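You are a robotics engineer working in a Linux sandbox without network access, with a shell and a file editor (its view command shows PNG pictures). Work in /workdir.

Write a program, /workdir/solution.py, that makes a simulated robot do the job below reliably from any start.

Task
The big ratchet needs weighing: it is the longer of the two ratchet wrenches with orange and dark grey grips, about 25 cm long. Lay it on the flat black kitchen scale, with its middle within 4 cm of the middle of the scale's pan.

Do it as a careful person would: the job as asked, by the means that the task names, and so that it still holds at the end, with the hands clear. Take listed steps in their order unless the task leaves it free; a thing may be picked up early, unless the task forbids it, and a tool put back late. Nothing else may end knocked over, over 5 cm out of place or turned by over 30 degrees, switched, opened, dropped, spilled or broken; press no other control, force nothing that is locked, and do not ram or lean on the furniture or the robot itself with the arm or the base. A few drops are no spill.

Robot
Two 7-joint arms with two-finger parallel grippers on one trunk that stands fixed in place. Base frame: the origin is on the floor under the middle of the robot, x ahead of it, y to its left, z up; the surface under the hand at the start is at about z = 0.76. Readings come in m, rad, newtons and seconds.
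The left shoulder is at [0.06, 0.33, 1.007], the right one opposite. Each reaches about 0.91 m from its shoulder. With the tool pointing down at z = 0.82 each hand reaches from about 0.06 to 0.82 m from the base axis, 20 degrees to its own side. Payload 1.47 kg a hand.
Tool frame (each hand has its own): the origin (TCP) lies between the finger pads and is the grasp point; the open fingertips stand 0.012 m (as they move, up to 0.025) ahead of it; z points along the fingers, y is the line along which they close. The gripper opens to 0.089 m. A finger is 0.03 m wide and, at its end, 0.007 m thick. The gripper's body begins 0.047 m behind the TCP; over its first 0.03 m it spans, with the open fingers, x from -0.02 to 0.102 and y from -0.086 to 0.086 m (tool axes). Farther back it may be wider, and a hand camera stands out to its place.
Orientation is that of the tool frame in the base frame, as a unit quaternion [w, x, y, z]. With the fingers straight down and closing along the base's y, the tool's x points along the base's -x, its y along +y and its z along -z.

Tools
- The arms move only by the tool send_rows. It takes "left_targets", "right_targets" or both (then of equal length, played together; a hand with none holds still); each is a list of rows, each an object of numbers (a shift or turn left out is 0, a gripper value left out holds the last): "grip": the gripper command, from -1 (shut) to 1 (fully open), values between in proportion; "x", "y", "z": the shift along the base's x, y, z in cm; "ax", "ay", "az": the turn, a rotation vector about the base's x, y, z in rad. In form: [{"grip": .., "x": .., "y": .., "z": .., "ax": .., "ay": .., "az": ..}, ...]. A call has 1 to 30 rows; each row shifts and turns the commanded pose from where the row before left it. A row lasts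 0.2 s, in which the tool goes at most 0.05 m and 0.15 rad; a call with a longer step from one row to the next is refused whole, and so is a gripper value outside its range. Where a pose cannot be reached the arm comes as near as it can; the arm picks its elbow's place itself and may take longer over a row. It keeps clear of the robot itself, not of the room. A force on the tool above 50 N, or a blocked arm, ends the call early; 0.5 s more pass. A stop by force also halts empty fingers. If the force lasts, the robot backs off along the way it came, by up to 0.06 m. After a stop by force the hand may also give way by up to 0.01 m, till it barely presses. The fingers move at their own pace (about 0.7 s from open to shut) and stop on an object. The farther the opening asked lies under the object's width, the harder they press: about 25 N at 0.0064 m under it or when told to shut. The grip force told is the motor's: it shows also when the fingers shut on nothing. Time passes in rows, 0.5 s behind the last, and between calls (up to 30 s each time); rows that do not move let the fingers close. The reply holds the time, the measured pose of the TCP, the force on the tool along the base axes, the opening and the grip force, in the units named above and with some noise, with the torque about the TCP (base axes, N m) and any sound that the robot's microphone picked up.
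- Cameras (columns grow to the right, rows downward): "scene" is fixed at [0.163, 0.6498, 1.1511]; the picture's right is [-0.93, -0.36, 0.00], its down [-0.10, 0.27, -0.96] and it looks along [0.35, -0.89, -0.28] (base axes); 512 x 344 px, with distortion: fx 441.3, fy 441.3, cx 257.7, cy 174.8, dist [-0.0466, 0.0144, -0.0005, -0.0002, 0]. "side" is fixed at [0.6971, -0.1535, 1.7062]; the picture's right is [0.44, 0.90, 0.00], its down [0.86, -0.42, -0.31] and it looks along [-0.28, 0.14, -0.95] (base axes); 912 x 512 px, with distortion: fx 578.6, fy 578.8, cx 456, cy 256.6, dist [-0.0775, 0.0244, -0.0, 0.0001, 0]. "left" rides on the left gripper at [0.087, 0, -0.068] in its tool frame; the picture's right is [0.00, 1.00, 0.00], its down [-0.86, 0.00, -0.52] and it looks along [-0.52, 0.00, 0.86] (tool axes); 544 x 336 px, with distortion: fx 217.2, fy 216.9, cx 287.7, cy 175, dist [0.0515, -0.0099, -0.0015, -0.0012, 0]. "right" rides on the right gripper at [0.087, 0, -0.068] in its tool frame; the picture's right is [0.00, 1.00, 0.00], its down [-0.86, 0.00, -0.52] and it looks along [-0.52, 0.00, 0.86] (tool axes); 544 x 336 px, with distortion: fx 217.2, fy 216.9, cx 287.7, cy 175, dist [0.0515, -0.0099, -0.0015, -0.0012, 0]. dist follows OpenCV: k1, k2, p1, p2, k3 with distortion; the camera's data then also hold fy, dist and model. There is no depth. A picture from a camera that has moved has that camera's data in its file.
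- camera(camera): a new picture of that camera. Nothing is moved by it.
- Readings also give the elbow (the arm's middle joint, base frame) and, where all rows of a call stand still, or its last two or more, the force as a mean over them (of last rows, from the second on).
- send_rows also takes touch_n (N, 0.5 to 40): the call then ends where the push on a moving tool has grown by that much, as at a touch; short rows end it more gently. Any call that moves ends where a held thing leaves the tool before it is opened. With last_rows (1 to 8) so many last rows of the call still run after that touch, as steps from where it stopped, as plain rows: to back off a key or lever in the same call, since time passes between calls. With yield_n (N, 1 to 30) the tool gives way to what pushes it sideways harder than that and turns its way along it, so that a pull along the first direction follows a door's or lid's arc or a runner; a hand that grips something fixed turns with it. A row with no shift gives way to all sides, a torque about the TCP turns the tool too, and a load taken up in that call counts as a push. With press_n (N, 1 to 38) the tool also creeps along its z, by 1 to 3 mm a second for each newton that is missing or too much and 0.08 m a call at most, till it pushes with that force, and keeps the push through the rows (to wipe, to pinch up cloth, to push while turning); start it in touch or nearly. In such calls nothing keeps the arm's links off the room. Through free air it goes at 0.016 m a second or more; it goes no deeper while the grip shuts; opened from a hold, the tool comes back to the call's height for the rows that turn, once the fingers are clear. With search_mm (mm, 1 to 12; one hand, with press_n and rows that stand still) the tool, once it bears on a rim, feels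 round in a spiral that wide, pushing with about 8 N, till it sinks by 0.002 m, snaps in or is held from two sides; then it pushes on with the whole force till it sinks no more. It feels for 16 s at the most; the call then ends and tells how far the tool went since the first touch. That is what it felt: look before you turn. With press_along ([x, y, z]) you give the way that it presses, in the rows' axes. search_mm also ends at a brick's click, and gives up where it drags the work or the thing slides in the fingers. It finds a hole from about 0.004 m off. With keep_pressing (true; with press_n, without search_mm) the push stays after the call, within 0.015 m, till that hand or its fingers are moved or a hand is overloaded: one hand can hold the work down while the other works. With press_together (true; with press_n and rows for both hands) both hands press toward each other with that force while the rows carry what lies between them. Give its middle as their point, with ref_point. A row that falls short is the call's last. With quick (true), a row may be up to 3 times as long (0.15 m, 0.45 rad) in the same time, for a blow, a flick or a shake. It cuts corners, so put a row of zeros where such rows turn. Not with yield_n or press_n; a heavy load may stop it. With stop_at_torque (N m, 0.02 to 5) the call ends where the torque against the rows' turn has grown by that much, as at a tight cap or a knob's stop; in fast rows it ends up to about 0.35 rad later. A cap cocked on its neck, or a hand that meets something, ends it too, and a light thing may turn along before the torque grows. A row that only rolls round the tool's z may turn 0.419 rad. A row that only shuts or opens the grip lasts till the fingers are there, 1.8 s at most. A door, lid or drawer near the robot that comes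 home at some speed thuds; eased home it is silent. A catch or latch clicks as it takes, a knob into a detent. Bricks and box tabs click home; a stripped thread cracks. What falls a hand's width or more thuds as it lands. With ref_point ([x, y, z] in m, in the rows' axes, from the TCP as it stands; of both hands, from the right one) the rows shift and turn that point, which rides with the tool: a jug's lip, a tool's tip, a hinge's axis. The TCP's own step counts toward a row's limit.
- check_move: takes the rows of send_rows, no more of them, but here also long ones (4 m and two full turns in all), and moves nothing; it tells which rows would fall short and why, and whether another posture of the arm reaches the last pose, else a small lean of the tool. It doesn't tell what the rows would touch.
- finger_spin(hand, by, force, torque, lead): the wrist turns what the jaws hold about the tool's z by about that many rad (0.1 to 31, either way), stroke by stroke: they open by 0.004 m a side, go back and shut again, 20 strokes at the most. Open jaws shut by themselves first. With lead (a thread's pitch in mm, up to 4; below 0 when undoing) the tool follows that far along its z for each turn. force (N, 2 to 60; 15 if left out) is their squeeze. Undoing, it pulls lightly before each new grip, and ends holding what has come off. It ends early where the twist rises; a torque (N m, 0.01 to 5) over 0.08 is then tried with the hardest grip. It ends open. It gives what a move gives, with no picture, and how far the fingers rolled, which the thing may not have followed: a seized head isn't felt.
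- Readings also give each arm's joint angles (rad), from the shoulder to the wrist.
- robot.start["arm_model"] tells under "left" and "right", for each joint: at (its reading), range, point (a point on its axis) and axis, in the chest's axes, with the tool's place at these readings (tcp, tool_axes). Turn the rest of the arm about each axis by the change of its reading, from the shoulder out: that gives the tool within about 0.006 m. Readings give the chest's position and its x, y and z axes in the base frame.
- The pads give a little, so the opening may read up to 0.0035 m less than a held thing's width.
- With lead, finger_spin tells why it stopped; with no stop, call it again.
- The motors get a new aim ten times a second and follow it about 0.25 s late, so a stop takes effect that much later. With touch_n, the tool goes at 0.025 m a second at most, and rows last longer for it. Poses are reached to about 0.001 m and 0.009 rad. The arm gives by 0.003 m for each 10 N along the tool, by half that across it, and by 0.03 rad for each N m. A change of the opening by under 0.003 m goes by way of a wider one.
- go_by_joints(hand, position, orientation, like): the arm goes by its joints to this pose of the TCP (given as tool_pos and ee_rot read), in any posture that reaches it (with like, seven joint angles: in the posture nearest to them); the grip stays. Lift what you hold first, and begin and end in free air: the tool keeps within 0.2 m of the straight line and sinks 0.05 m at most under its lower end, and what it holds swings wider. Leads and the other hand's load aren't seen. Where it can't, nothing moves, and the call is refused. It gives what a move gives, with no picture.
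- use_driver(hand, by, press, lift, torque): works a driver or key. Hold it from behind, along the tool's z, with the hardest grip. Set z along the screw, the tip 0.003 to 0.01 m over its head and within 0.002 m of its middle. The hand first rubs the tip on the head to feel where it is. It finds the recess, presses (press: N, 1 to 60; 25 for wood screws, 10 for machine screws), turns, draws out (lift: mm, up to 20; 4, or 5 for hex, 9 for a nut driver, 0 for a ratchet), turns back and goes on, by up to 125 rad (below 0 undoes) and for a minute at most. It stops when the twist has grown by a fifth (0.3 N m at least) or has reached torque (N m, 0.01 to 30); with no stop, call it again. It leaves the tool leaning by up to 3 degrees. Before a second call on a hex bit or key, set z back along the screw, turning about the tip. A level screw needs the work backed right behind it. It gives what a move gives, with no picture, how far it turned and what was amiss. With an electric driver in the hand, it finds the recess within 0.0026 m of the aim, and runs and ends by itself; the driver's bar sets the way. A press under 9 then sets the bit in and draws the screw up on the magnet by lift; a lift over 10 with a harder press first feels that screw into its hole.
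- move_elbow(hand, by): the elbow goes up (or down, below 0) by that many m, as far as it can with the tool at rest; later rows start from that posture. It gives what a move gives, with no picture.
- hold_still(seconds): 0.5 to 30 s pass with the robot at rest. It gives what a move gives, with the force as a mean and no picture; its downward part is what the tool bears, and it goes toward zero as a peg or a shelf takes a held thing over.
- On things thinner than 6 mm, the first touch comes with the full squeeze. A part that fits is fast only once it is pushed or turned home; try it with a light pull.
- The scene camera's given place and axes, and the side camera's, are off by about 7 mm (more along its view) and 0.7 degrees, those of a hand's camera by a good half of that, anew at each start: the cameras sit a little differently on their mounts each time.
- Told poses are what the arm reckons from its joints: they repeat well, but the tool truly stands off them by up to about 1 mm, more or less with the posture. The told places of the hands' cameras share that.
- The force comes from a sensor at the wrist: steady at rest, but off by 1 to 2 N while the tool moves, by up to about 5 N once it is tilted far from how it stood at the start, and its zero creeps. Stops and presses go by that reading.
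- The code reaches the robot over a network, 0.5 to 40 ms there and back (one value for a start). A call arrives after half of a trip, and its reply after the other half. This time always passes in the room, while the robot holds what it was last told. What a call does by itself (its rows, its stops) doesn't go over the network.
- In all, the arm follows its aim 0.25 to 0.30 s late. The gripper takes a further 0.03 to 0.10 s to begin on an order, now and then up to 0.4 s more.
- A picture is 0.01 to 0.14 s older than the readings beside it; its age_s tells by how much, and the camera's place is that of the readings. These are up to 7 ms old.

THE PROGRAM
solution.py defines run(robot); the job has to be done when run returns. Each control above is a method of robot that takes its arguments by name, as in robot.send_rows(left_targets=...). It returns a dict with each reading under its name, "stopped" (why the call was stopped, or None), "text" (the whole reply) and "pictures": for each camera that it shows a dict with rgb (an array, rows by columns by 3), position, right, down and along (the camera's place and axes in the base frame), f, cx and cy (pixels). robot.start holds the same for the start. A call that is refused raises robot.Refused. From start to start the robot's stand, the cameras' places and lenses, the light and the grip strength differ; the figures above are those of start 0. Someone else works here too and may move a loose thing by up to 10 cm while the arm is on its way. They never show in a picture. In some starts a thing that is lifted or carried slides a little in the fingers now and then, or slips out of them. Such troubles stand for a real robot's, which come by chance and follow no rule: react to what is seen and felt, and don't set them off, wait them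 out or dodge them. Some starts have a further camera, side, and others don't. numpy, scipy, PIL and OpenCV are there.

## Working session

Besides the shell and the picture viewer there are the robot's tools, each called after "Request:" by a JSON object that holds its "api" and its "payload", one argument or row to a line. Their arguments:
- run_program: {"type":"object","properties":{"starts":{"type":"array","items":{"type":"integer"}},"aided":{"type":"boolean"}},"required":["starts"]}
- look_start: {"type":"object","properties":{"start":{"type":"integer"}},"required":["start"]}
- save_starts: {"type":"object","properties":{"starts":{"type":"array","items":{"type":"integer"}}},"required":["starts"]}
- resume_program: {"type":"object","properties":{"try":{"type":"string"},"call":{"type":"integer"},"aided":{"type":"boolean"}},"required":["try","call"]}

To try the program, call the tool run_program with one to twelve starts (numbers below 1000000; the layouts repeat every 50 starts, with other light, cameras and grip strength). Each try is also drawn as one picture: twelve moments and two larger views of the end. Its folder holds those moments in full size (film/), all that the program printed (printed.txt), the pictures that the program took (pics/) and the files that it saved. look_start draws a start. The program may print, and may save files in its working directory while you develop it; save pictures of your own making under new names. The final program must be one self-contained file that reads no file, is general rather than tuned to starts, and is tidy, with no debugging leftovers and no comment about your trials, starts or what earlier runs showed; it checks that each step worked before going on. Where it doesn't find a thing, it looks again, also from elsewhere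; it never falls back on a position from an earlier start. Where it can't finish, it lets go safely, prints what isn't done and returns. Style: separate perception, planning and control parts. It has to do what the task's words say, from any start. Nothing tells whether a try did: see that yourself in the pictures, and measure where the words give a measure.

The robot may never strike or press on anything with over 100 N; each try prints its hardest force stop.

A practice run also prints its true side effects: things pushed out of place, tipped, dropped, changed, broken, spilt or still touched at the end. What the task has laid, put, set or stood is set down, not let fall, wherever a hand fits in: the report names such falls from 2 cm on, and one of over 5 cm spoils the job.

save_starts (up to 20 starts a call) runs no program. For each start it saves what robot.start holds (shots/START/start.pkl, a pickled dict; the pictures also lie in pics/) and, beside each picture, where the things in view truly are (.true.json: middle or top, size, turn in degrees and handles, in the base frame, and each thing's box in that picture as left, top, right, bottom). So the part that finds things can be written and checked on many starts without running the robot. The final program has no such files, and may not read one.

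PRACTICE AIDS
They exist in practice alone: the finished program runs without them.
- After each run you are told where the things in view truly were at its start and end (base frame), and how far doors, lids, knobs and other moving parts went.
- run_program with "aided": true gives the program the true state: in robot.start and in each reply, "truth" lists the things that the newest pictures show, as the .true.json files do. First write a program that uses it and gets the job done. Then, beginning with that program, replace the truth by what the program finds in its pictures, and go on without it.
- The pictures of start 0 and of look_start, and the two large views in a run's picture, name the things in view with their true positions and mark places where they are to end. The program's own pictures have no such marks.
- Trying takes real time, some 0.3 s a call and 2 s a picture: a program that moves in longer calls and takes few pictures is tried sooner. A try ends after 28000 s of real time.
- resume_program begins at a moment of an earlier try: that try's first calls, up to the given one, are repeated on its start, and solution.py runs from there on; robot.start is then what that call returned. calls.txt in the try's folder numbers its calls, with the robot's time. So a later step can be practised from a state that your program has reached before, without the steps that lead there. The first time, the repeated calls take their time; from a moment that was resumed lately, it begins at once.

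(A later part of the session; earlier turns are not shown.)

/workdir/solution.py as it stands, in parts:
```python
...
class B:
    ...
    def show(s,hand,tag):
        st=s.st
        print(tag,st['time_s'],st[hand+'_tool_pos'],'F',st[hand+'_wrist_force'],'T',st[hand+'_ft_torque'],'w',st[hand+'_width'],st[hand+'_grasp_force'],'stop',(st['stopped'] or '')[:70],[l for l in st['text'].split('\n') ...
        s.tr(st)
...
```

View /workdir/dev/z.png

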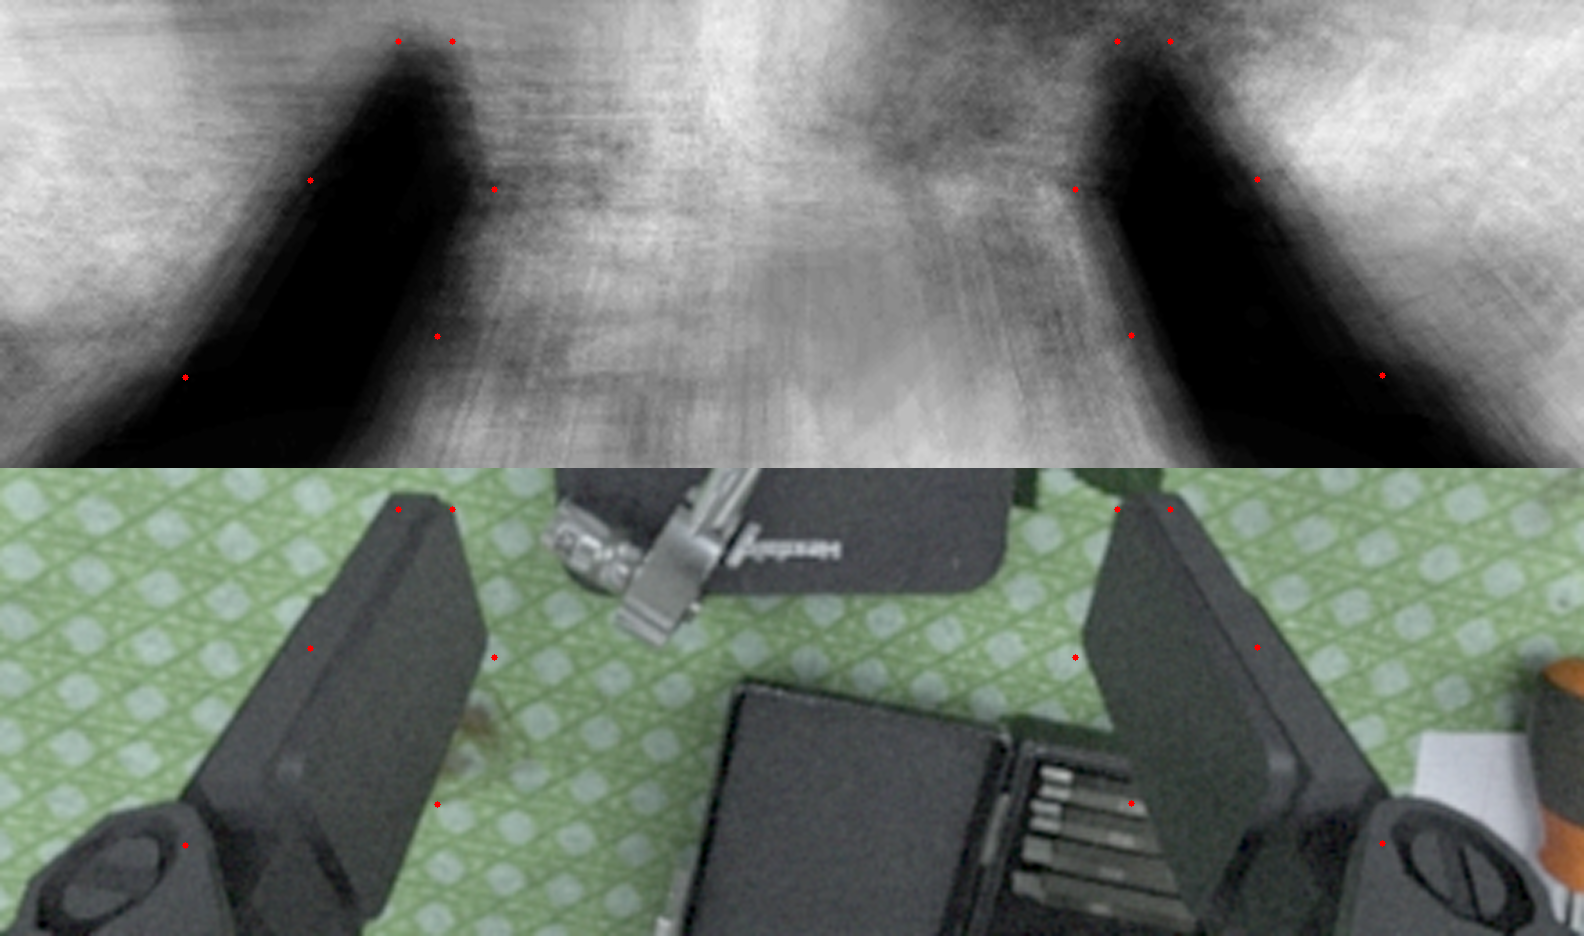

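```bash
cd /workdir/dev; cat > p1_head.py <<'E'
"""Lay the big ratchet on the kitchen scale.

One hand carries the ratchet by its shaft while the other watches the scale.
Both things are found with the hand cameras, by fitting models of their shape.
The file has three parts: perception, planning and control.
"""
from dataclasses import dataclass, replace

import cv2
import numpy as np
from scipy.ndimage import map_coordinates
from scipy.optimize import least_squares
from scipy.spatial.transform import Rotation

# Lengths are in m, angles in rad and forces in N; places are in the base frame.
UP = np.array([0.0, 0.0, 1.0])
TABLE_Z = 0.76

# The gripper, in the tool frame.
FULL_OPENING = 0.089
FINGER_HALF_WIDTH = 0.015
FINGER_THICKNESS = 0.007
TIP_AHEAD_OPEN = 0.012
TIP_AHEAD_SHUT = 0.025

# The ratchet. Stations run along its axis, from its middle toward its head.
BUTT, COLLAR_BACK, COLLAR_FRONT, HEAD_END = -0.125, -0.031, -0.015, 0.125
GRIP_STATIONS = (-0.125, -0.123, -0.119, -0.110, -0.092, -0.072, -0.046, -0.028, -0.020, -0.015)
GRIP_RADII = (0.006, 0.009, 0.012, 0.0150, 0.0170, 0.0165, 0.0155, 0.0160, 0.0160, 0.0140)
PANEL_END, PANEL_HALF_ANGLE = -0.085, 0.62       # orange panels on two opposite faces
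EYE_STATION, EYE_RADIUS = -0.116, 0.005          # orange hanging eye through those faces
BELLY_STATION, DRIVE_STATION = -0.090, 0.106     # where grip and head bear on a surface
SOCKET_REACH = 0.045                             # from the axis to the end of the socket
AXIS_HEIGHT = 0.018                              # of the axis over what it lies on

# The scale, in its own frame: x from the display toward the far end of the plate.
PLATE_HALF, PLATE_CORNER = np.array([0.110, 0.085]), 0.018
PLATE_Z = TABLE_Z + 0.018
PAN_MIDDLE = np.array([0.018, 0.0])
DISPLAY_MIDDLE, DISPLAY_HALF = np.array([-0.086, 0.0]), np.array([0.014, 0.031])
TARE_BUTTON = np.array([-0.086, -0.055])


def ramp(value, low, high):
    """0 up to low, 1 from high on, linear between."""
    return np.clip((value - low) / (high - low), 0.0, 1.0)


def wrap(angle):
    return (angle + np.pi) % (2 * np.pi) - np.pi


def unit(vector):
    return vector / np.linalg.norm(vector, axis=-1, keepdims=True)


def direction(heading):
    return np.array([np.cos(heading), np.sin(heading), 0.0])


def turn_2d(angle):
    return np.array([[np.cos(angle), -np.sin(angle)], [np.sin(angle), np.cos(angle)]])


E
cat > p2_view.py <<'E'
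# ---------------------------------------------------------------------------
# Perception: hand-camera pictures
# ---------------------------------------------------------------------------

def tip_ahead(opening):
    """How far the fingertips stand ahead of the TCP; they swing on an arc."""
    return TIP_AHEAD_SHUT - (TIP_AHEAD_SHUT - TIP_AHEAD_OPEN) * (opening / FULL_OPENING) ** 2


class View:
    """A hand camera's picture, with its geometry and colour classes."""

    def __init__(self, picture, tcp, tool_axes, opening, mount_shift=(0.0, 0.0, 0.0)):
        self.tcp, self.tool_axes, self.opening = tcp, tool_axes, opening
        self.position = np.asarray(picture["position"], float) + tool_axes @ mount_shift
        self.axes = np.array([picture["right"], picture["down"], picture["along"]], float)
        self.focal = np.array([picture["f"], picture.get("fy", picture["f"])], float)
        self.centre = np.array([picture["cx"], picture["cy"]], float)
        self.lens = np.asarray(picture.get("dist", np.zeros(5)), float)
        self.rgb = cv2.GaussianBlur(np.asarray(picture["rgb"], np.float32), (0, 0), 0.7)

        red, green, blue = cv2.split(self.rgb)
        hue = (green - blue) / np.maximum(red - blue, 1.0)
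        self.orange = (ramp((red - green) / (red + green + blue + 150), 0.04, 0.19)
                       * ramp(hue, 0.10, 0.20) * ramp(red, 60, 100))
        self.green = ramp((green - np.maximum(red, blue)) / (green + 20), 0.05, 0.13)
        pale = ramp(np.minimum(red, green), 90, 150)
        self.grey = (1 - self.orange) * (1 - np.maximum(self.green, pale))

        self.clear = np.zeros(red.shape, np.float32)
        self.clear[2:-2, 2:-2] = 1.0
        self._hide_fingers()

    def project(self, points):
        """Pixel places (column, row) of points; far outside for those not ahead of the camera."""
        local = (points - self.position) @ self.axes.T
        depth = np.maximum(local[..., 2], 1e-3)
        x, y = np.clip(local[..., 0] / depth, -2, 2), np.clip(local[..., 1] / depth, -2, 2)
        k1, k2, p1, p2, k3 = self.lens
        r2 = np.minimum(x * x + y * y, 3.0)
        gain = 1 + r2 * (k1 + r2 * (k2 + r2 * k3))
        bent = np.stack([x * gain + 2 * p1 * x * y + p2 * (r2 + 2 * x * x),
                         y * gain + 2 * p2 * x * y + p1 * (r2 + 2 * y * y)], -1)
        return np.where(local[..., 2:] > 1e-3, self.centre + self.focal * bent, -1e3)

    def on_level(self, pixels, height):
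        """The points at this height that the pixels show."""
        matrix = np.array([[self.focal[0], 0, self.centre[0]],
                           [0, self.focal[1], self.centre[1]], [0, 0, 1]])
        flat = cv2.undistortPoints(np.asarray(pixels, float).reshape(-1, 1, 2), matrix, self.lens)[:, 0]
        rays = np.column_stack([flat, np.ones(len(flat))]) @ self.axes
        rays = rays[rays[:, 2] < -0.2]
        return self.position + rays * ((height - self.position[2]) / rays[:, 2:])

    def from_tool(self, points):
        return self.tcp + np.asarray(points) @ self.tool_axes.T

    def hide(self, corners):
        """Mark as unusable what the convex body with these corners covers."""
        corners = corners[(corners - self.position) @ self.axes[2] > 0.01]
        if len(corners) >= 3:
            outline = cv2.convexHull(np.round(self.project(corners)).astype(np.int32))
            cv2.fillConvexPoly(self.clear, outline, 0.0)

    def _hide_fingers(self):
        inner, tip = self.opening / 2 - 0.002, tip_ahead(self.opening) + 0.003
        for side in (-1, 1):
            for thickness, front, back in ((0.014, tip, tip - 0.05), (0.030, tip - 0.035, tip - 0.06)):
                self.hide(self.from_tool([(x, side * y, z) for x in (-0.018, 0.019)
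                                          for y in (inner, inner + thickness) for z in (front, back)]))


def sample(layer, pixels, outside="constant"):
    return map_coordinates(layer, [pixels[..., 1], pixels[..., 0]], order=1, mode=outside)


def calibrate_mount(views):
    """How far a hand camera sits from its told place (tool axes), from its open fingers' outline.

    The views come from one camera, so the fingers stay put while the background changes.
    """
    view = views[0]
    shade = np.mean([np.log(v.rgb.max(axis=2) + 20) for v in views], axis=0)
    x, y, z = FINGER_HALF_WIDTH, view.opening / 2, tip_ahead(view.opening)
    chain = np.array([(x, y + FINGER_THICKNESS, z - 0.016), (x, y + FINGER_THICKNESS, z),
                      (x, y, z), (-x, y, z), (-x, y, z - 0.030)])
    points, normals = [], []
    for side in (-1, 1):
        corners = view.from_tool(chain * (1, side, 1))
        for start, end in zip(corners[:-1], corners[1:]):
            along = unit(view.project(end) - view.project(start))
            points.append(start + np.linspace(0.15, 0.85, 8)[:, None] * (end - start))
            normals.append(np.tile(side * np.array([-along[1], along[0]]), (8, 1)))
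    points, normals = np.concatenate(points), np.concatenate(normals)

    best, contrast = np.zeros(3), 0.0
    for step, count in ((0.0015, 7), (0.0004, 4)):
        ticks = np.arange(-count, count + 1) * step
        shifts = best + np.stack(np.meshgrid(ticks, ticks, ticks), -1).reshape(-1, 3)
        pixels = view.project(points - (shifts @ view.tool_axes.T)[:, None])
        rise = sample(shade, pixels + 1.5 * normals, "nearest") - sample(shade, pixels - 1.5 * normals, "nearest")
        scores = np.tanh(rise / 0.5).mean(axis=1)
        best, contrast = shifts[scores.argmax()], scores.max()
    return best if contrast > 0.3 else np.zeros(3)


E
cat > p3_ratchet.py <<'E'
# ---------------------------------------------------------------------------
# Perception: the ratchet
# ---------------------------------------------------------------------------

@dataclass
class Ratchet:
    middle: np.ndarray
    heading: float          # of the axis, toward the head
    pitch: float = 0.0      # head up
    roll: float = 0.0       # of the panels' normal, up from the left of the heading; repeats after pi
    match: float = 0.0      # 0 to 1: how well the pictures bear this pose out

    @property
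    def axis(self):
        return np.cos(self.pitch) * direction(self.heading) + np.sin(self.pitch) * UP

    @property
    def left(self):
        return direction(self.heading + np.pi / 2)

    @property
    def socket_side(self):
        """+1 with the socket to the left, -1 to the right, 0 if it is up or down.

        Lying on its edge, the ratchet leans over until the socket bears.
        """
        lean = wrap(2 * self.roll) / 2
        return -int(np.sign(lean)) if abs(lean) < 0.8 else 0

    def at(self, station):
        return self.middle + np.multiply.outer(station, self.axis)

    def shifted(self, step):
        return Ratchet(self.middle + step[:3], self.heading + step[3], self.pitch + step[4], self.roll + step[5])


GRIP_GRID = [grid.ravel() for grid in np.meshgrid(
    np.concatenate([np.arange(-0.132, -0.040, 0.003), np.arange(-0.039, -0.007, 0.0015)]),
    np.linspace(-1.4, 1.4, 21))]


def grip_appearance(ratchet, view, blur):
    """Pixels on and around the grip, with how much of each is grip and how much is orange."""
    station, across = GRIP_GRID
    radius = np.interp(station, GRIP_STATIONS, GRIP_RADII)
    axis, left = ratchet.axis, ratchet.left
    to_camera = view.position - ratchet.at(COLLAR_BACK)
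    facing = unit(to_camera - (to_camera @ axis) * axis)
    sideways = np.cross(axis, facing)
    bulge = np.sqrt(np.maximum(1 - across ** 2, 0))
    outward = across[:, None] * sideways + bulge[:, None] * facing
    pixels = view.project(ratchet.at(station) + radius[:, None] * outward)

    soft = blur * np.linalg.norm(to_camera) / view.focal[0]
    within = lambda margin: ramp(margin, -soft, soft)
    body = within((1 - np.abs(across)) * radius) * within(station - BUTT) * within(COLLAR_FRONT - station)
    face = np.cos(ratchet.roll) * left + np.sin(ratchet.roll) * np.cross(axis, left)
    off_face = np.arccos(np.minimum(np.abs(unit(outward) @ face), 1.0)) * radius
    foreshortening = np.maximum(bulge, 0.3)
    panel = within((PANEL_HALF_ANGLE * radius - off_face) * foreshortening) * within(station - PANEL_END)
    eye = within((EYE_RADIUS - np.hypot(off_face, station - EYE_STATION)) * foreshortening)
    return pixels, body, body * np.maximum(within(station - COLLAR_BACK), np.maximum(panel, 0.8 * eye))


def grip_match(ratchet, view):
    """How well a view shows the big grip at this pose (0 to 1), or None if it is out of sight."""
    pixels, body, orange = grip_appearance(ratchet, view, 1.5)
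    station, across = GRIP_GRID
    clear = sample(view.clear, pixels) > 0.9
    solid = clear & (body > 0.9)
    collar, dark = solid & (orange > 0.9) & (station > COLLAR_BACK), solid & (orange < 0.1)
    beyond = clear & (body < 0.1) & (station > COLLAR_BACK)
    if collar.sum() < 20 or dark.sum() < 30 or not beyond.any():
        return None
    seen_orange, seen_grey = sample(view.orange, pixels), sample(view.grey, pixels)
    halves = [part for part in (collar & (across < -0.4), collar & (across > 0.4), collar) if part.any()]
    rear = dark & (station < PANEL_END)
    return float(min(seen_orange[part].mean() for part in halves) * (1 - seen_orange[beyond].mean())
                 * min(seen_grey[part].mean() for part in (dark, rear) if part.any()))


def fit_ratchet(guess, views, leeway=(0.05, 0.05, 0.02, 1.0, 0.15, 3.0), blurs=(4.0, 1.5)):
    """Refine a pose on the views; leeway says how freely each of its six numbers may leave the guess."""
    scale = np.array([0.001, 0.001, 0.001, 0.01, 0.01, 0.05])
    step = np.zeros(6)
    for blur in blurs:
        layers = []
        for view in views:
            smooth = [cv2.GaussianBlur(layer, (0, 0), 0.45 * blur) for layer in (view.orange, view.grey)]
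            pixels = grip_appearance(guess.shifted(step), view, blur)[0]
            layers.append((view, *smooth, sample(view.clear, pixels)))

        def misfit(change):
            total = step + change * scale
            ratchet = guess.shifted(total)
            parts = [total / leeway]
            for view, seen_orange, seen_grey, clear in layers:
                pixels, body, orange = grip_appearance(ratchet, view, blur)
                parts.append(clear * (sample(seen_orange, pixels, "nearest") - orange))
                parts.append(0.6 * clear * (sample(seen_grey, pixels, "nearest") - (body - orange)))
            return np.concatenate(parts)

        def slopes(change):
            return np.column_stack([(misfit(change + nudge) - misfit(change - nudge)) / 0.6
                                    for nudge in 0.3 * np.eye(6)])

        step = step + scale * least_squares(misfit, np.zeros(6), slopes, x_scale=3.0,
                                            max_nfev=14, ftol=1e-4, xtol=1e-3).x
    ratchet = guess.shifted(step)
    matches = [match for match in (grip_match(ratchet, view) for view in views) if match is not None]
    return replace(ratchet, heading=wrap(ratchet.heading), match=min(matches, default=0.0))


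def ratchet_guesses(view, height, count=5):
    """Rough poses from one view: orange as wide as the collar, with a long dark grip behind it."""
    rows, columns = np.nonzero((view.orange > 0.6) & (view.clear > 0))
    if len(rows) == 0:
        return []
    top = height + 0.008
    spots = view.on_level(np.column_stack([columns, rows]), top)
    spots = spots[np.unique(np.round(spots[:, :2] / 0.005), axis=0, return_index=True)[1]]
    headings = np.arange(0, 2 * np.pi, np.radians(6))

    def share(layer, backs, widths, unseen):
        offsets = np.array([[-back * direction(h) + width * direction(h + np.pi / 2)
                             for back in backs for width in widths] for h in headings])
        pixels = view.project(spots[:, None, None] + offsets)
        clear = sample(view.clear, pixels)
        return (clear * sample(layer, pixels) + (1 - clear) * unseen).mean(axis=2)

    grip = np.maximum(view.grey, 0.7 * view.orange)
    score = (share(view.orange, (-0.003, 0.003), (-0.012, -0.006, 0, 0.006, 0.012), 0.0) ** 2
             * share(grip, np.arange(0.02, 0.1, 0.012), (-0.01, 0, 0.01), 0.7) ** 2
             * share(view.grey, (0.072, 0.084), (-0.01, 0, 0.01), 0.7)
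             * (1 - share(view.orange, (-0.015, -0.022), (-0.008, 0, 0.008), 0.0))
             * (1 - 0.5 * share(view.grey, (-0.03, -0.05, -0.07), (-0.013, 0.013), 0.5)))
    guesses = []
    while score.size and len(guesses) < count and score.max() > 0.03:
        spot, index = np.unravel_index(score.argmax(), score.shape)
        collar = spots[spot] - (top - height) * UP
        middle = collar - (COLLAR_BACK + COLLAR_FRONT) / 2 * direction(headings[index])
        guesses.append(Ratchet(middle, wrap(headings[index])))
        near = np.linalg.norm(spots - spots[spot], axis=1) < 0.02
        score[np.ix_(near, np.abs(wrap(headings - headings[index])) < 0.5)] = 0
    return guesses


def with_best_roll(ratchet, view):
    def misfit(roll):
        pixels, _, orange = grip_appearance(replace(ratchet, roll=roll), view, 3.0)
        return np.sum(sample(view.clear, pixels) * (sample(view.orange, pixels) - orange) ** 2)
    return replace(ratchet, roll=min(np.arange(-0.5, 0.5, 0.0625) * np.pi, key=misfit))


GOOD_MATCH = 0.55


def find_ratchet(view):
    """The big ratchet in one view, or None. A single view tells its height only roughly."""
    fits = [fit_ratchet(with_best_roll(guess, view), [view], leeway=(0.05, 0.05, 0.005, 1.0, 0.03, 3.0))
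            for guess in ratchet_guesses(view, TABLE_Z + AXIS_HEIGHT)]
    best = max(fits, key=lambda fit: fit.match, default=None)
    find_ratchet.fits = fits  # DEV
    return best if best is not None and best.match >= GOOD_MATCH else None


E
cat > load.py <<'E'
import pickle,glob,re,time,numpy as np,cv2,os
src=''.join(open(f).read() for f in sorted(glob.glob('/workdir/dev/p[0-9]_*.py')))
open('/workdir/dev/core.py','w').write(src)
from core import *
np.set_printoptions(precision=3,suppress=True,linewidth=200)
def mkview(p,st,cam,shift=(0,0,0)):
    q=st[cam+'_ee_rot']
    return View(p,np.array(st[cam+'_tool_pos']),Rotation.from_quat([q[1],q[2],q[3],q[0]]).as_matrix(),st[cam+'_width'],np.array(shift,float))
def start(i): return pickle.load(open(f'/workdir/shots/{i}/start.pkl','rb'))
def truth(p,name):
    for t in p['truth'] or []:
        if t['name']==name: return t
def rerr(r,t):
    h=np.radians(t['yaw']+180); d=r.middle-np.array(t['centre'])
    return np.array([d@direction(h)*1e3,d@direction(h+np.pi/2)*1e3,d[2]*1e3,np.degrees(wrap(r.heading-h)),np.degrees(r.pitch),np.degrees(wrap(2*r.roll)/2)])
E
cat > t1.py <<'E'
from load import *
E=[];E0=[]
for i in range(1,13):
    P=pickle.load(open(f'../runs/004_start{i}/explore.pkl','rb')); S=start(i)
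    g=lambda tag,cam='left':[q for q in P if q['tag']==tag and q['cam']==cam][0]
    t0=time.time()
    sh=calibrate_mount([mkview(S['pictures']['left'],S,'left'),mkview(g('over'),g('over')['st'],'left')])
    sh2=calibrate_mount([mkview(g('end'),g('end')['st'],'left')])
    t1=time.time()
    V=[mkview(g(t),g(t)['st'],'left',sh) for t in('over','pre','shut')]
    r=find_ratchet(V[0]); t2=time.time()
    T=truth(g('over'),'big ratchet')
    r2=fit_ratchet(r,V[:2])
    print(i,(sh*1e3).round(1),((sh2-sh)*1e3).round(1),np.array([f.match for f in find_ratchet.fits]).round(2),rerr(r,T).round(1),rerr(r2,T).round(1),round(r2.match,2),'t %.1f %.1f'%(t1-t0,t2-t1))
    E.append(rerr(r2,T))
print(np.mean(E,0),np.std(E,0))
E
python3 t1.py
```

```text
1 [ 5.7 -8.3 -6.8] [-4.9  3.   4.5] [0.69 0.66 0.65 0.39 0.26] [-71.3  70.2  -9.5 -75.2   3.9  18.5] [-71.2  72.  -17.4 -75.8   3.1  18.8] 0.18 t 0.1 0.7
2 [ 0.4  1.1 -2.6] [ 1.5 -1.1 -2.3] [0.58 0.6  0.53 0.32 0.33] [ -3.   -0.8 -12.   -0.3  -0.    8.5] [ -1.1  -0.4 -18.   -0.6  -0.3   8.1] 0.58 t 0.1 0.7
3 [ 6.4 -1.5 -7.9] [-3.8  2.6  6. ] [0.81 0.72 0.46 0.62 0.47] [-72.8  69.9  -4.9 -79.4   0.7  20.7] [-64.9  74.2 -14.8 -72.3   6.3   8.2] 0.18 t 0.1 0.7
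4 [ 6.7 -8.6 -7.1] [-8.6  6.7  9.4] [0.69 0.9  0.65 0.65 0.42] [-9.9 -7.8 -2.4  0.1  0.3 17.8] [-15.1  -7.3   3.7   0.5  -1.   10. ] 0.78 t 0.1 0.8
5 [ 1.1 -1.5 -2.2] [-3.7  2.3  3.3] [0.73 0.74 0.43 0.46 0.41] [-6.2 -4.3 -7.9 -0.5 -0.3 15.2] [-8.7 -2.5 -7.4  0.6 -3.9  8.7] 0.75 t 0.1 0.8
6 [ 4.9 -1.5 -4.9] [-4.1  3.   6. ] [0.83 0.74 0.72 0.4  0.58] [-74.   67.   -3.5 -78.1  -0.2  20.5] [-67.7  72.1 -14.5 -67.8  -0.7  16. ] 0.3 t 0.1 0.7
7 [ 0.7  4.9 -0.7] [ 0.1 -0.4 -1.2] [0.57 0.72 0.44 0.44 0.57] [ -4.3  -0.5 -10.4  -0.5  -0.3  15.3] [ -4.3   0.2 -13.9  -0.3  -3.1  11.3] 0.79 t 0.1 0.6
8 [-0.4  2.6  0.4] [ 0.   0.  -0.8] [0.61 0.73 0.5  0.5  0.68] [-6.3 -1.1 -9.1 -0.4 -0.1 16.2] [ -3.3  -0.7 -14.1  -1.3  -0.5  18.1] 0.83 t 0.1 0.6
9 [ 1.9 -4.1 -1.9] [-3.8  3.   6. ] [0.87 0.64 0.57 0.57 0.63] [-6.7 -3.5 -5.3  0.4  0.3 17. ] [-8.5 -4.2 -3.8 -0.6 -0.2 18.8] 0.82 t 0.1 0.7
10 [ 4.5 -3.8  2.6] [-4.1  3.1  3.8] [0.76 0.75 0.57 0.57 0.65] [-74.   70.2  -3.1 -75.9   0.   20. ] [-64.9  78.9 -21.8 -66.8  -1.1  16.3] 0.16 t 0.1 0.6
11 [ 4.1 -6.  -4.9] [-4.1  3.   4.2] [0.61 0.51 0.61 0.3  0.77] [ 40.4 144.9  -3.4 148.7   1.2 -38. ] [ 39.9 146.3   2.2 150.6  11.7 -43.4] 0.32 t 0.1 0.7
12 [ 5.6 -1.5  1.5] [-5.2  1.9  4.5] [0.65 0.66 0.4  0.4  0.67] [-84.6  65.8  -3.8 -97.4   0.7  18.4] [-79.5  70.6 -17.7 -93.4  -5.   10.2] 0.16 t 0.1 0.6
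[-29.106  41.595 -11.465 -18.943   0.451   8.437] [36.783 48.159  7.895 62.683  4.434 16.143]
```

```bash
cd /workdir/dev; cat >> load.py <<'E'
def true_ratchet(t,roll=None):
    return Ratchet(np.array(t['centre'],float),np.radians(t['yaw']+180),0.0,np.radians(t['tilt']-90))
def overlay(v,r,size=90,k=4,layers=True):
    c=v.project(r.at(-0.05)).astype(int); 
    x0,y0=c[0]-size//2,c[1]-int(size*0.7); w,h=size,int(size*1.4)
    M=np.array([[k,0,-x0*k],[0,k,-y0*k]],float)
    W=lambda im:cv2.warpAffine(im,M,(w*k,h*k),flags=cv2.INTER_LINEAR)
    a=W(v.rgb[:,:,::-1].astype('u1')); b=W((np.dstack([v.grey,v.green*0.5,v.orange])*255*(0.4+0.6*v.clear[...,None])).astype('u1'))
    pix,body,o=grip_appearance(r,v,1.5)
    for p,bb,oo in zip(pix,body,o):
        if bb>0.5: cv2.circle(b,tuple(((p-[x0,y0])*k).round().astype(int)),1,(0,255,255) if oo>0.5 else (255,255,255),-1)
    return np.vstack([a,b])
E
cat > t2.py <<'E'
from load import *
T=[]
for i,tag,size,k in [(2,'over',90,4),(8,'over',90,4),(8,'pre',180,2),(8,'shut',360,1)]:
    P=pickle.load(open(f'../runs/004_start{i}/explore.pkl','rb')); S=start(i)
    g=lambda tag,cam='left':[q for q in P if q['tag']==tag and q['cam']==cam][0]
    sh=calibrate_mount([mkview(g('end'),g('end')['st'],'left')])
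    v=mkview(g(tag),g(tag)['st'],'left',sh)
    T.append(overlay(v,true_ratchet(truth(g('over'),'big ratchet')),size,k))
cv2.imwrite('z.png',np.hstack(T))
E
python3 t2.py
```

```text
Traceback (most recent call last):
  File "/workdir/dev/t2.py", line 9, in <module>
    cv2.imwrite('z.png',np.hstack(T))
                        ~~~~~~~~~^^^
ValueError: all the input array dimensions except for the concatenation axis must match exactly, but along dimension 0, the array at index 0 has size 1000 and the array at index 2 has size 1004
```

View /workdir/dev/z.png

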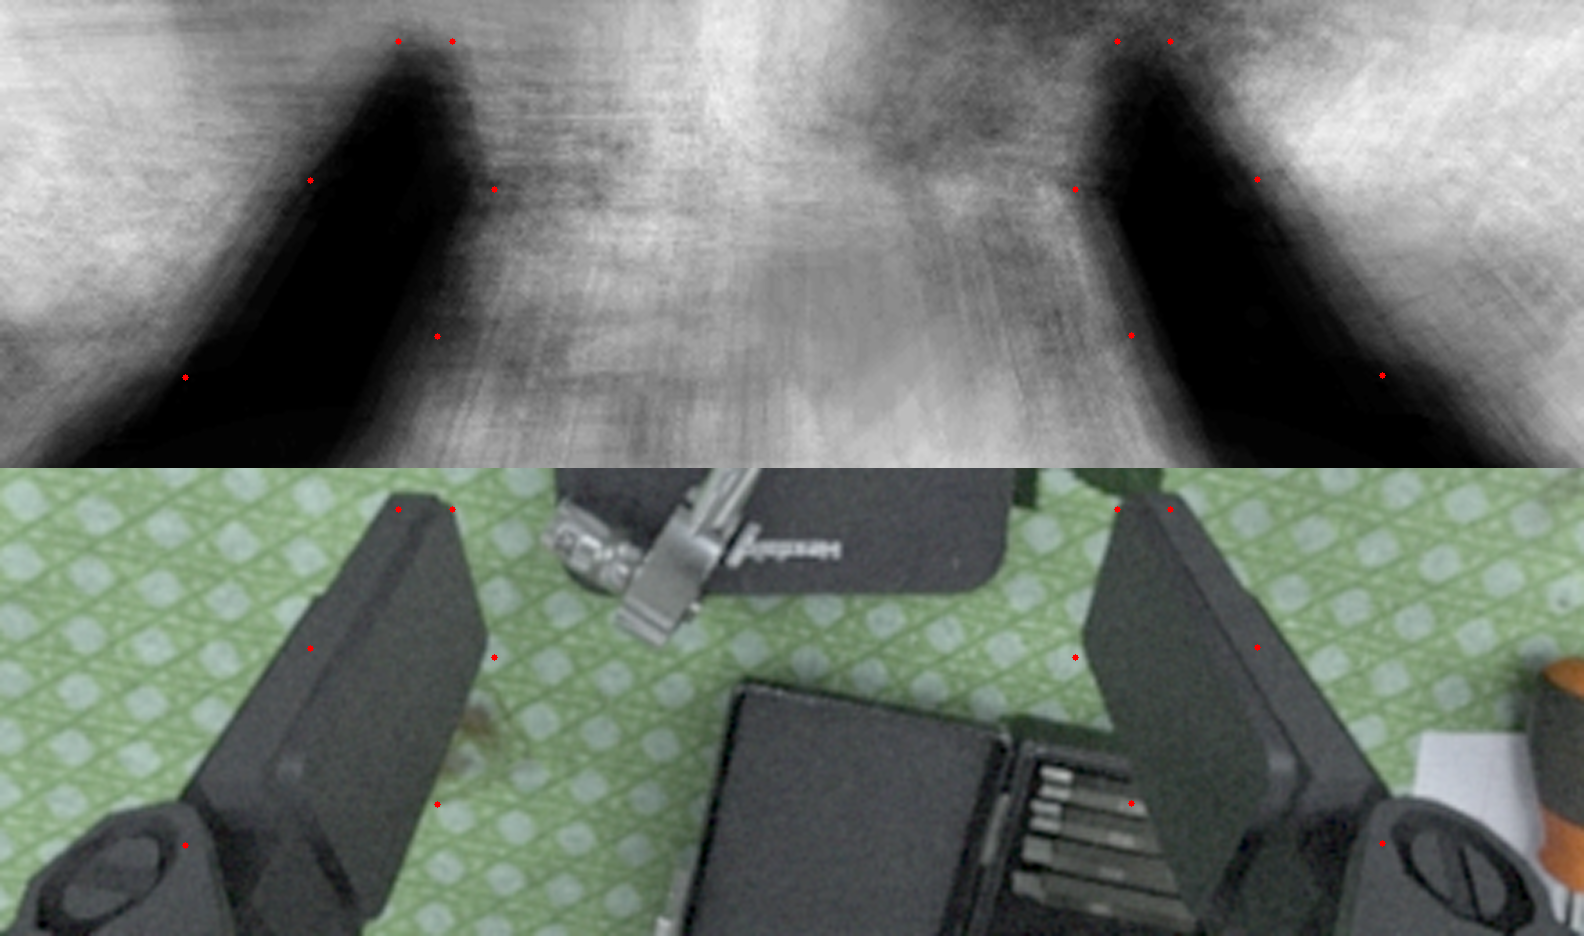

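```bash
cd /workdir/dev; sed -i 's/w,h=size,int(size\*1.4)/w,h=size,int(round(size*1.4))/' load.py; rm z.png; python3 t2.py
```

```text
(no output)
```

View /workdir/dev/z.png

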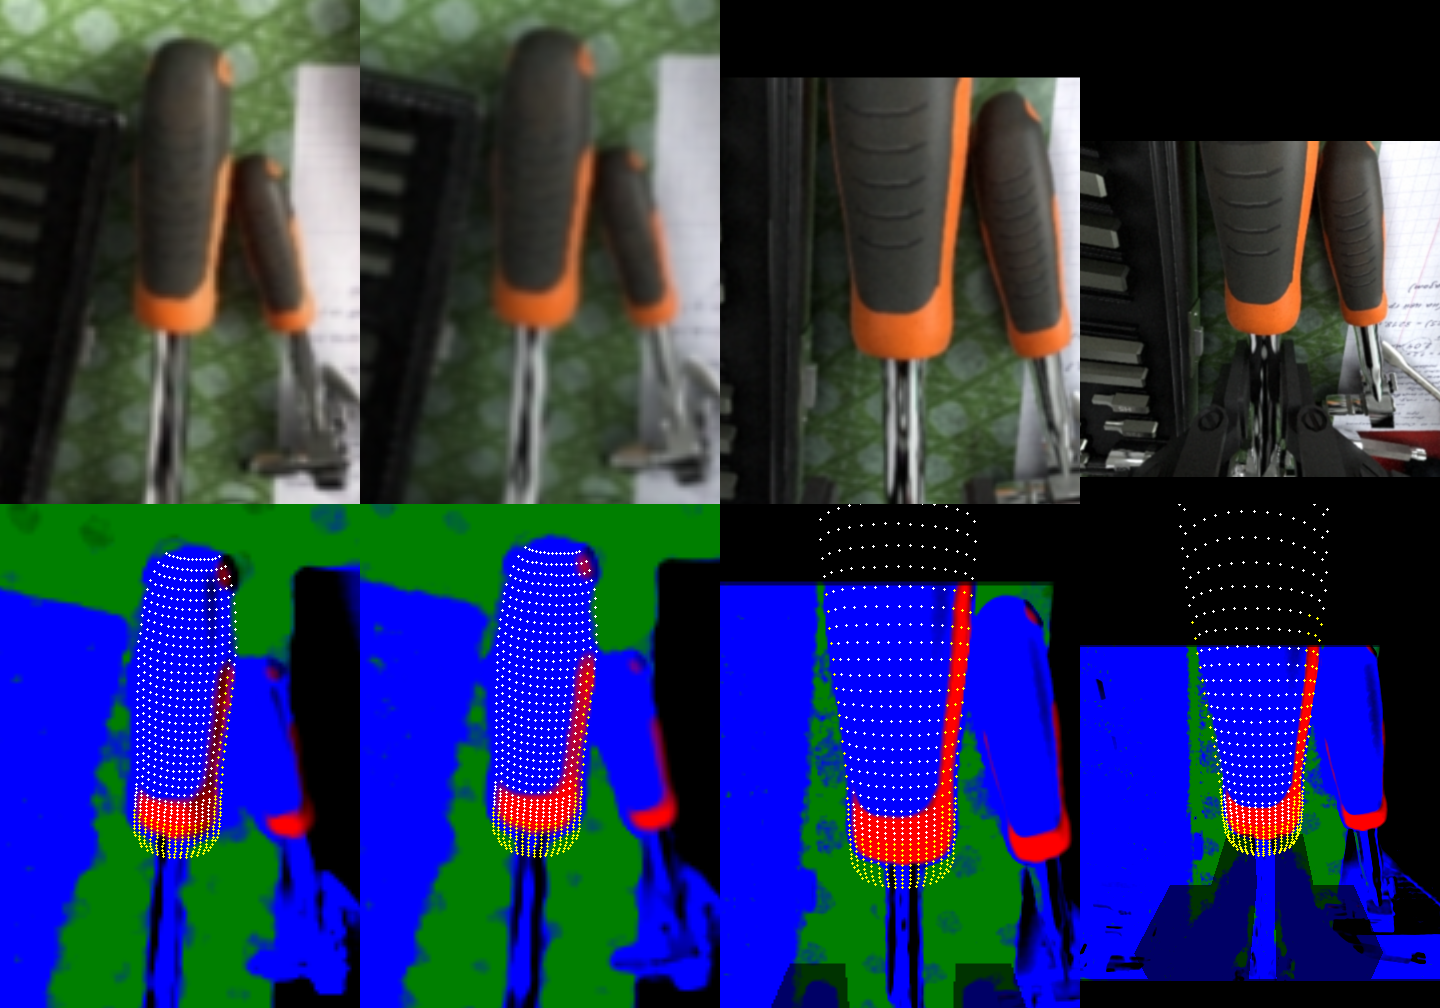

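```bash
cd /workdir/dev; cat > p6_hands.py <<'E'
# ---------------------------------------------------------------------------
# Control: arms and cameras
# ---------------------------------------------------------------------------

ROW_TIME, ROWS_PER_CALL = 0.2, 30
SETTLING_ROWS = [{"x": 0.0}] * 2


class Setback(Exception):
    """A step did not work out."""


class Rig:
    """The robot and its latest readings."""

    def __init__(self, robot):
        self.robot, self.readings = robot, robot.start

    def call(self, control, **arguments):
        try:
            reply = getattr(self.robot, control)(**arguments)
        except self.robot.Refused as refusal:
            raise Setback(f"{control} was refused: {refusal}") from refusal
        if "left_tool_pos" in reply:
            self.readings = reply
        return reply


class Hand:
    """One arm with its gripper and camera."""

    def __init__(self, rig, name):
        self.rig, self.name = rig, name
        self.side = 1 if name == "left" else -1
        self.mount_shift = np.zeros(3)

    def read(self, what):
        return np.asarray(self.rig.readings[f"{self.name}_{what}"], float)

    @property
    def axes(self):
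        return Rotation.from_quat(np.roll(self.read("ee_rot"), -1)).as_matrix()

    @property
    def pose(self):
        yaw, pitch, roll = Rotation.from_matrix(self.axes @ FINGERS_DOWN.T).as_euler("ZYX")
        return Pose(self.read("tool_pos"), wrist_yaw(yaw, self.side), pitch, roll)

    @property
    def opening(self):
        return float(self.read("width"))

    def view_of(self, picture):
        return View(picture, self.read("tool_pos"), self.axes, self.opening, self.mount_shift)

    def look(self):
        return self.view_of(self.rig.call("camera", camera=self.name)["pictures"][self.name])

    def _rows(self, poses, speed, turn_rate):
        """Rows through the poses, easing in and out of each leg."""
        rows, here = [], self.pose
        for goal in poses:
            seconds = max(np.linalg.norm(goal.position - here.position) / speed, here.angle_to(goal) / turn_rate)
            count = max(2, int(np.ceil(1.5 * seconds / ROW_TIME)))
            shares = np.linspace(0, 1, count + 1)
            stops = [here.toward(goal, share * share * (3 - 2 * share)) for share in shares]
            for before, after in zip(stops[:-1], stops[1:]):
                shift = 100 * (after.position - before.position)
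                turn = Rotation.from_matrix(after.axes @ before.axes.T).as_rotvec()
                rows.append(dict(zip(("x", "y", "z", "ax", "ay", "az"), map(float, (*shift, *turn)))))
            here = goal
        return rows

    def _send(self, rows, **options):
        """Play the rows; returns why they were stopped, or None."""
        for first in range(0, len(rows), ROWS_PER_CALL):
            batch = {f"{self.name}_targets": rows[first:first + ROWS_PER_CALL]}
            stopped = self.rig.call("send_rows", **batch, **options)["stopped"]
            if stopped:
                return stopped
        return None

    def move(self, *poses, speed=0.22, turn_rate=0.65, opening=None):
        """Go through the poses in free air."""
        rows = self._rows(poses, speed, turn_rate)
        if opening is not None:
            rows[0]["grip"] = grip_command(opening)
        stopped = self._send(rows + SETTLING_ROWS)
        if stopped:
            raise Setback(f"the {self.name} hand was {stopped}")
        if np.linalg.norm(self.pose.position - poses[-1].position) > 0.006 or self.pose.angle_to(poses[-1]) > 0.05:
            raise Setback(f"the {self.name} hand fell short of its pose")

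    def feel_down(self, height, force, speed=0.02):
        """Sink straight toward that height; returns whether a touch ended the way."""
        drop = self.pose.position[2] - height
        count = int(np.clip(np.ceil(drop / (speed * ROW_TIME)), 1, ROWS_PER_CALL))
        return bool(self._send([{"z": float(-100 * drop / count)}] * count, touch_n=force))

    def set_opening(self, opening):
        self._send([{"grip": grip_command(opening)}] + SETTLING_ROWS)

    def load(self):
        """The downward force on the tool, as a mean at rest."""
        self.rig.call("hold_still", seconds=0.5)
        return -float(self.read("wrist_force")[2])

    def settle_posture(self, pose):
        """Go to a pose with the elbow up and the wrist unwound, whatever the posture now."""
        here = self.pose
        clear = np.array([min(here.position[0], pose.position[0]), here.position[1],
                          max(here.position[2], pose.position[2])])
        if np.linalg.norm(clear - here.position) > 0.06:
            self.move(replace(here, position=clear))
        quaternion = np.roll(Rotation.from_matrix(pose.axes).as_quat(), 1)
        self.rig.call("go_by_joints", hand=self.name, position=pose.position.tolist(),
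                      orientation=quaternion.tolist(), like=ELBOW_UP[self.name])
        self.move(pose, opening=FULL_OPENING)


def grip_command(opening):
    return float(np.clip(2 * opening / FULL_OPENING - 1, -1, 1))


E
cat > p5_plan.py <<'E'
# ---------------------------------------------------------------------------
# Planning
# ---------------------------------------------------------------------------

FINGERS_DOWN = np.diag([-1.0, 1.0, -1.0])
ELBOW_UP = {"left": [0.9, 0.0, -0.45, 1.9, -0.1, 1.5, -2.6], "right": [1.3, -0.5, -0.8, 2.0, -0.4, 1.5, -2.5]}


@dataclass
class Pose:
    """A place of the TCP, and the hand's turn from fingers down with its camera toward the robot."""
    position: np.ndarray
    yaw: float = 0.0
    pitch: float = 0.0      # the fingers toward the camera's side, so that it looks more steeply down
    roll: float = 0.0       # the fingers toward the hand's left

    @property
    def angles(self):
        return np.array([self.yaw, self.pitch, self.roll])

    @property
    def axes(self):
        return Rotation.from_euler("ZYX", self.angles).as_matrix() @ FINGERS_DOWN

    def angle_to(self, other):
        return float(np.linalg.norm(other.angles - self.angles))

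    def toward(self, other, share):
        return Pose(self.position + share * (other.position - self.position),
                    *(self.angles + share * (other.angles - self.angles)))

    def at_height(self, height):
        return replace(self, position=np.array([*self.position[:2], height]))


def wrist_yaw(yaw, side):
    """The yaw as that arm's wrist counts it: the left turns freely leftward, the right rightward."""
    return wrap(yaw - side * 1.3) + side * 1.3


E
cat > harness.py <<'E'

# ===== development harness (not part of the final program) =====
import pickle as _pickle
class _Spy:
    def __init__(s, robot):
        s.r=robot; s.start=robot.start; s.Refused=robot.Refused; s.pics=[]; s.T={}; s.st=robot.start; s.tag=''; s.hook=None; s.log=[]
        s.note(robot.start)
        for c in('left','right'): s.keep(robot.start,c,'start')
    def note(s,r):
        for t in r.get('truth') or []: s.T[t['name']]=t
    def keep(s,r,c,tag):
        p=dict(r['pictures'][c]); p.update(tag=tag,cam=c,truth=[s.T[n] for n in('big ratchet','kitchen scale') if n in s.T],fresh=[t['name'] for t in r.get('truth') or []],st={k:v for k,v in s.st.items() if k not in('pictures','truth','arm_model')}); s.pics.append(p)
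    def __getattr__(s,name):
        def f(**kw):
            r=s.hook(name,kw) if s.hook else None
            if r is None: r=getattr(s.r,name)(**kw)
            if 'left_tool_pos' in r: s.st=r
            s.note(r)
            s.log.append((name,{k:(len(v) if k.endswith('targets') else v) for k,v in kw.items()},r.get('text')))
            if name=='camera': s.keep(r,kw['camera'],s.tag)
            return r
        return f
    def save(s): _pickle.dump(s.pics,open('explore.pkl','wb')); _pickle.dump(s.log,open('log.pkl','wb'))
def _true(spy):
    t=spy.T['big ratchet']; return Ratchet(np.array(t['centre'],float),wrap(np.radians(t['yaw']+180)))
def _pick(spy,h):
    r=_true(spy); g=Pose(r.at(0.008),wrist_yaw(r.heading,h.side)); z=r.middle[2]+0.011
    h.move(g.at_height(z+0.06),opening=0.033); spy.tag='pre'; h.look()
    h.feel_down(z,4); h.set_opening(0); spy.tag='shut'; h.look()
    h.move(g.at_height(0.832),speed=0.08)
    return g.at_height(0.832)
def _views(spy,h,extra=False):
    r=_true(spy); yaw=wrist_yaw(r.heading,h.side)
    for lat,tag in ((0.05,'A'),(-0.05,'B'))+(((0.13,'A2'),(-0.13,'B2')) if extra else ()):
        h.move(Pose(r.at(-0.045)+lat*r.left+0.125*UP,yaw),opening=FULL_OPENING); spy.tag=tag; h.look()
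E
cat > collect.py <<'E'
def run(robot):
    spy=_Spy(robot); rig=Rig(spy); L,Rr=Hand(rig,'left'),Hand(rig,'right')
    def look(tag,*hs):
        spy.tag=tag
        for h in hs: h.look()
    seed=int(abs(robot.start['left_tool_pos'][2])*1e4); rng=np.random.default_rng(seed)
    try:
        Rr.settle_posture(Pose(np.array([0.33,-0.22,1.02]),0,0.45)); L.settle_posture(Pose(np.array([0.33,0.2,1.02]),0,0.45))
        print(L.read('joint angles'),Rr.read('joint angles'))
        look('near',L,Rr)
        L.move(Pose(np.array([0.48,0.14,1.0]),0,0.2)); look('far',L)
        s=np.array(spy.T['kitchen scale']['centre'])
        Rr.move(Pose(np.array([s[0]+0.03,s[1]-0.25,1.04]),0,0.3,0.2)); look('watch',Rr)
        _views(spy,L,True); g=_pick(spy,L)
        yaw=-0.5; tgt=Pose(np.array([s[0]+0.01,s[1]+0.008,0.832]),yaw)
        L.move(replace(g,position=np.array([0.42,g.position[1],0.832])),speed=0.15); 
        mode=seed%3
        if mode==0: L.move(Pose(np.array([0.40,s[1]+0.14,0.832]),-0.3))
        if mode==1: L.move(Pose(np.array([0.42,g.position[1]+0.06,0.86]),0.4,0,-0.7))
        if mode==2: L.move(Pose(np.array([0.40,s[1]+0.08,0.832]),-0.4))
        L.set_opening(0.05); L.move(L.pose.at_height(0.93)); L.move(Pose(np.array([0.38,0.14,1.0]),0,0.35),opening=FULL_OPENING); look('dropped',L,Rr)
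        print('mode',mode,spy.T['big ratchet'])
        _views(spy,L); g=_pick(spy,L); print('w',L.opening)
        L.move(tgt,speed=0.15); look('above',L,Rr)
        L.feel_down(0.80,3); L.set_opening(0.04); L.move(tgt.at_height(0.88),speed=0.1)
        L.move(Pose(np.array([s[0]+0.02,s[1]+0.05,0.97]),0,0.3),opening=FULL_OPENING); look('end',L,Rr)
        L.move(Pose(np.array([s[0]+0.02,s[1]+0.17,0.97]),0,0.3,-0.2)); look('end2',L)
    except Setback as e: print('setback',e)
    finally: spy.save()
E
cat p[0-9]_*.py harness.py collect.py > ../solution.py; python3 -c "import ast;ast.parse(open('../solution.py').read())"
```

```text
(no output)
```

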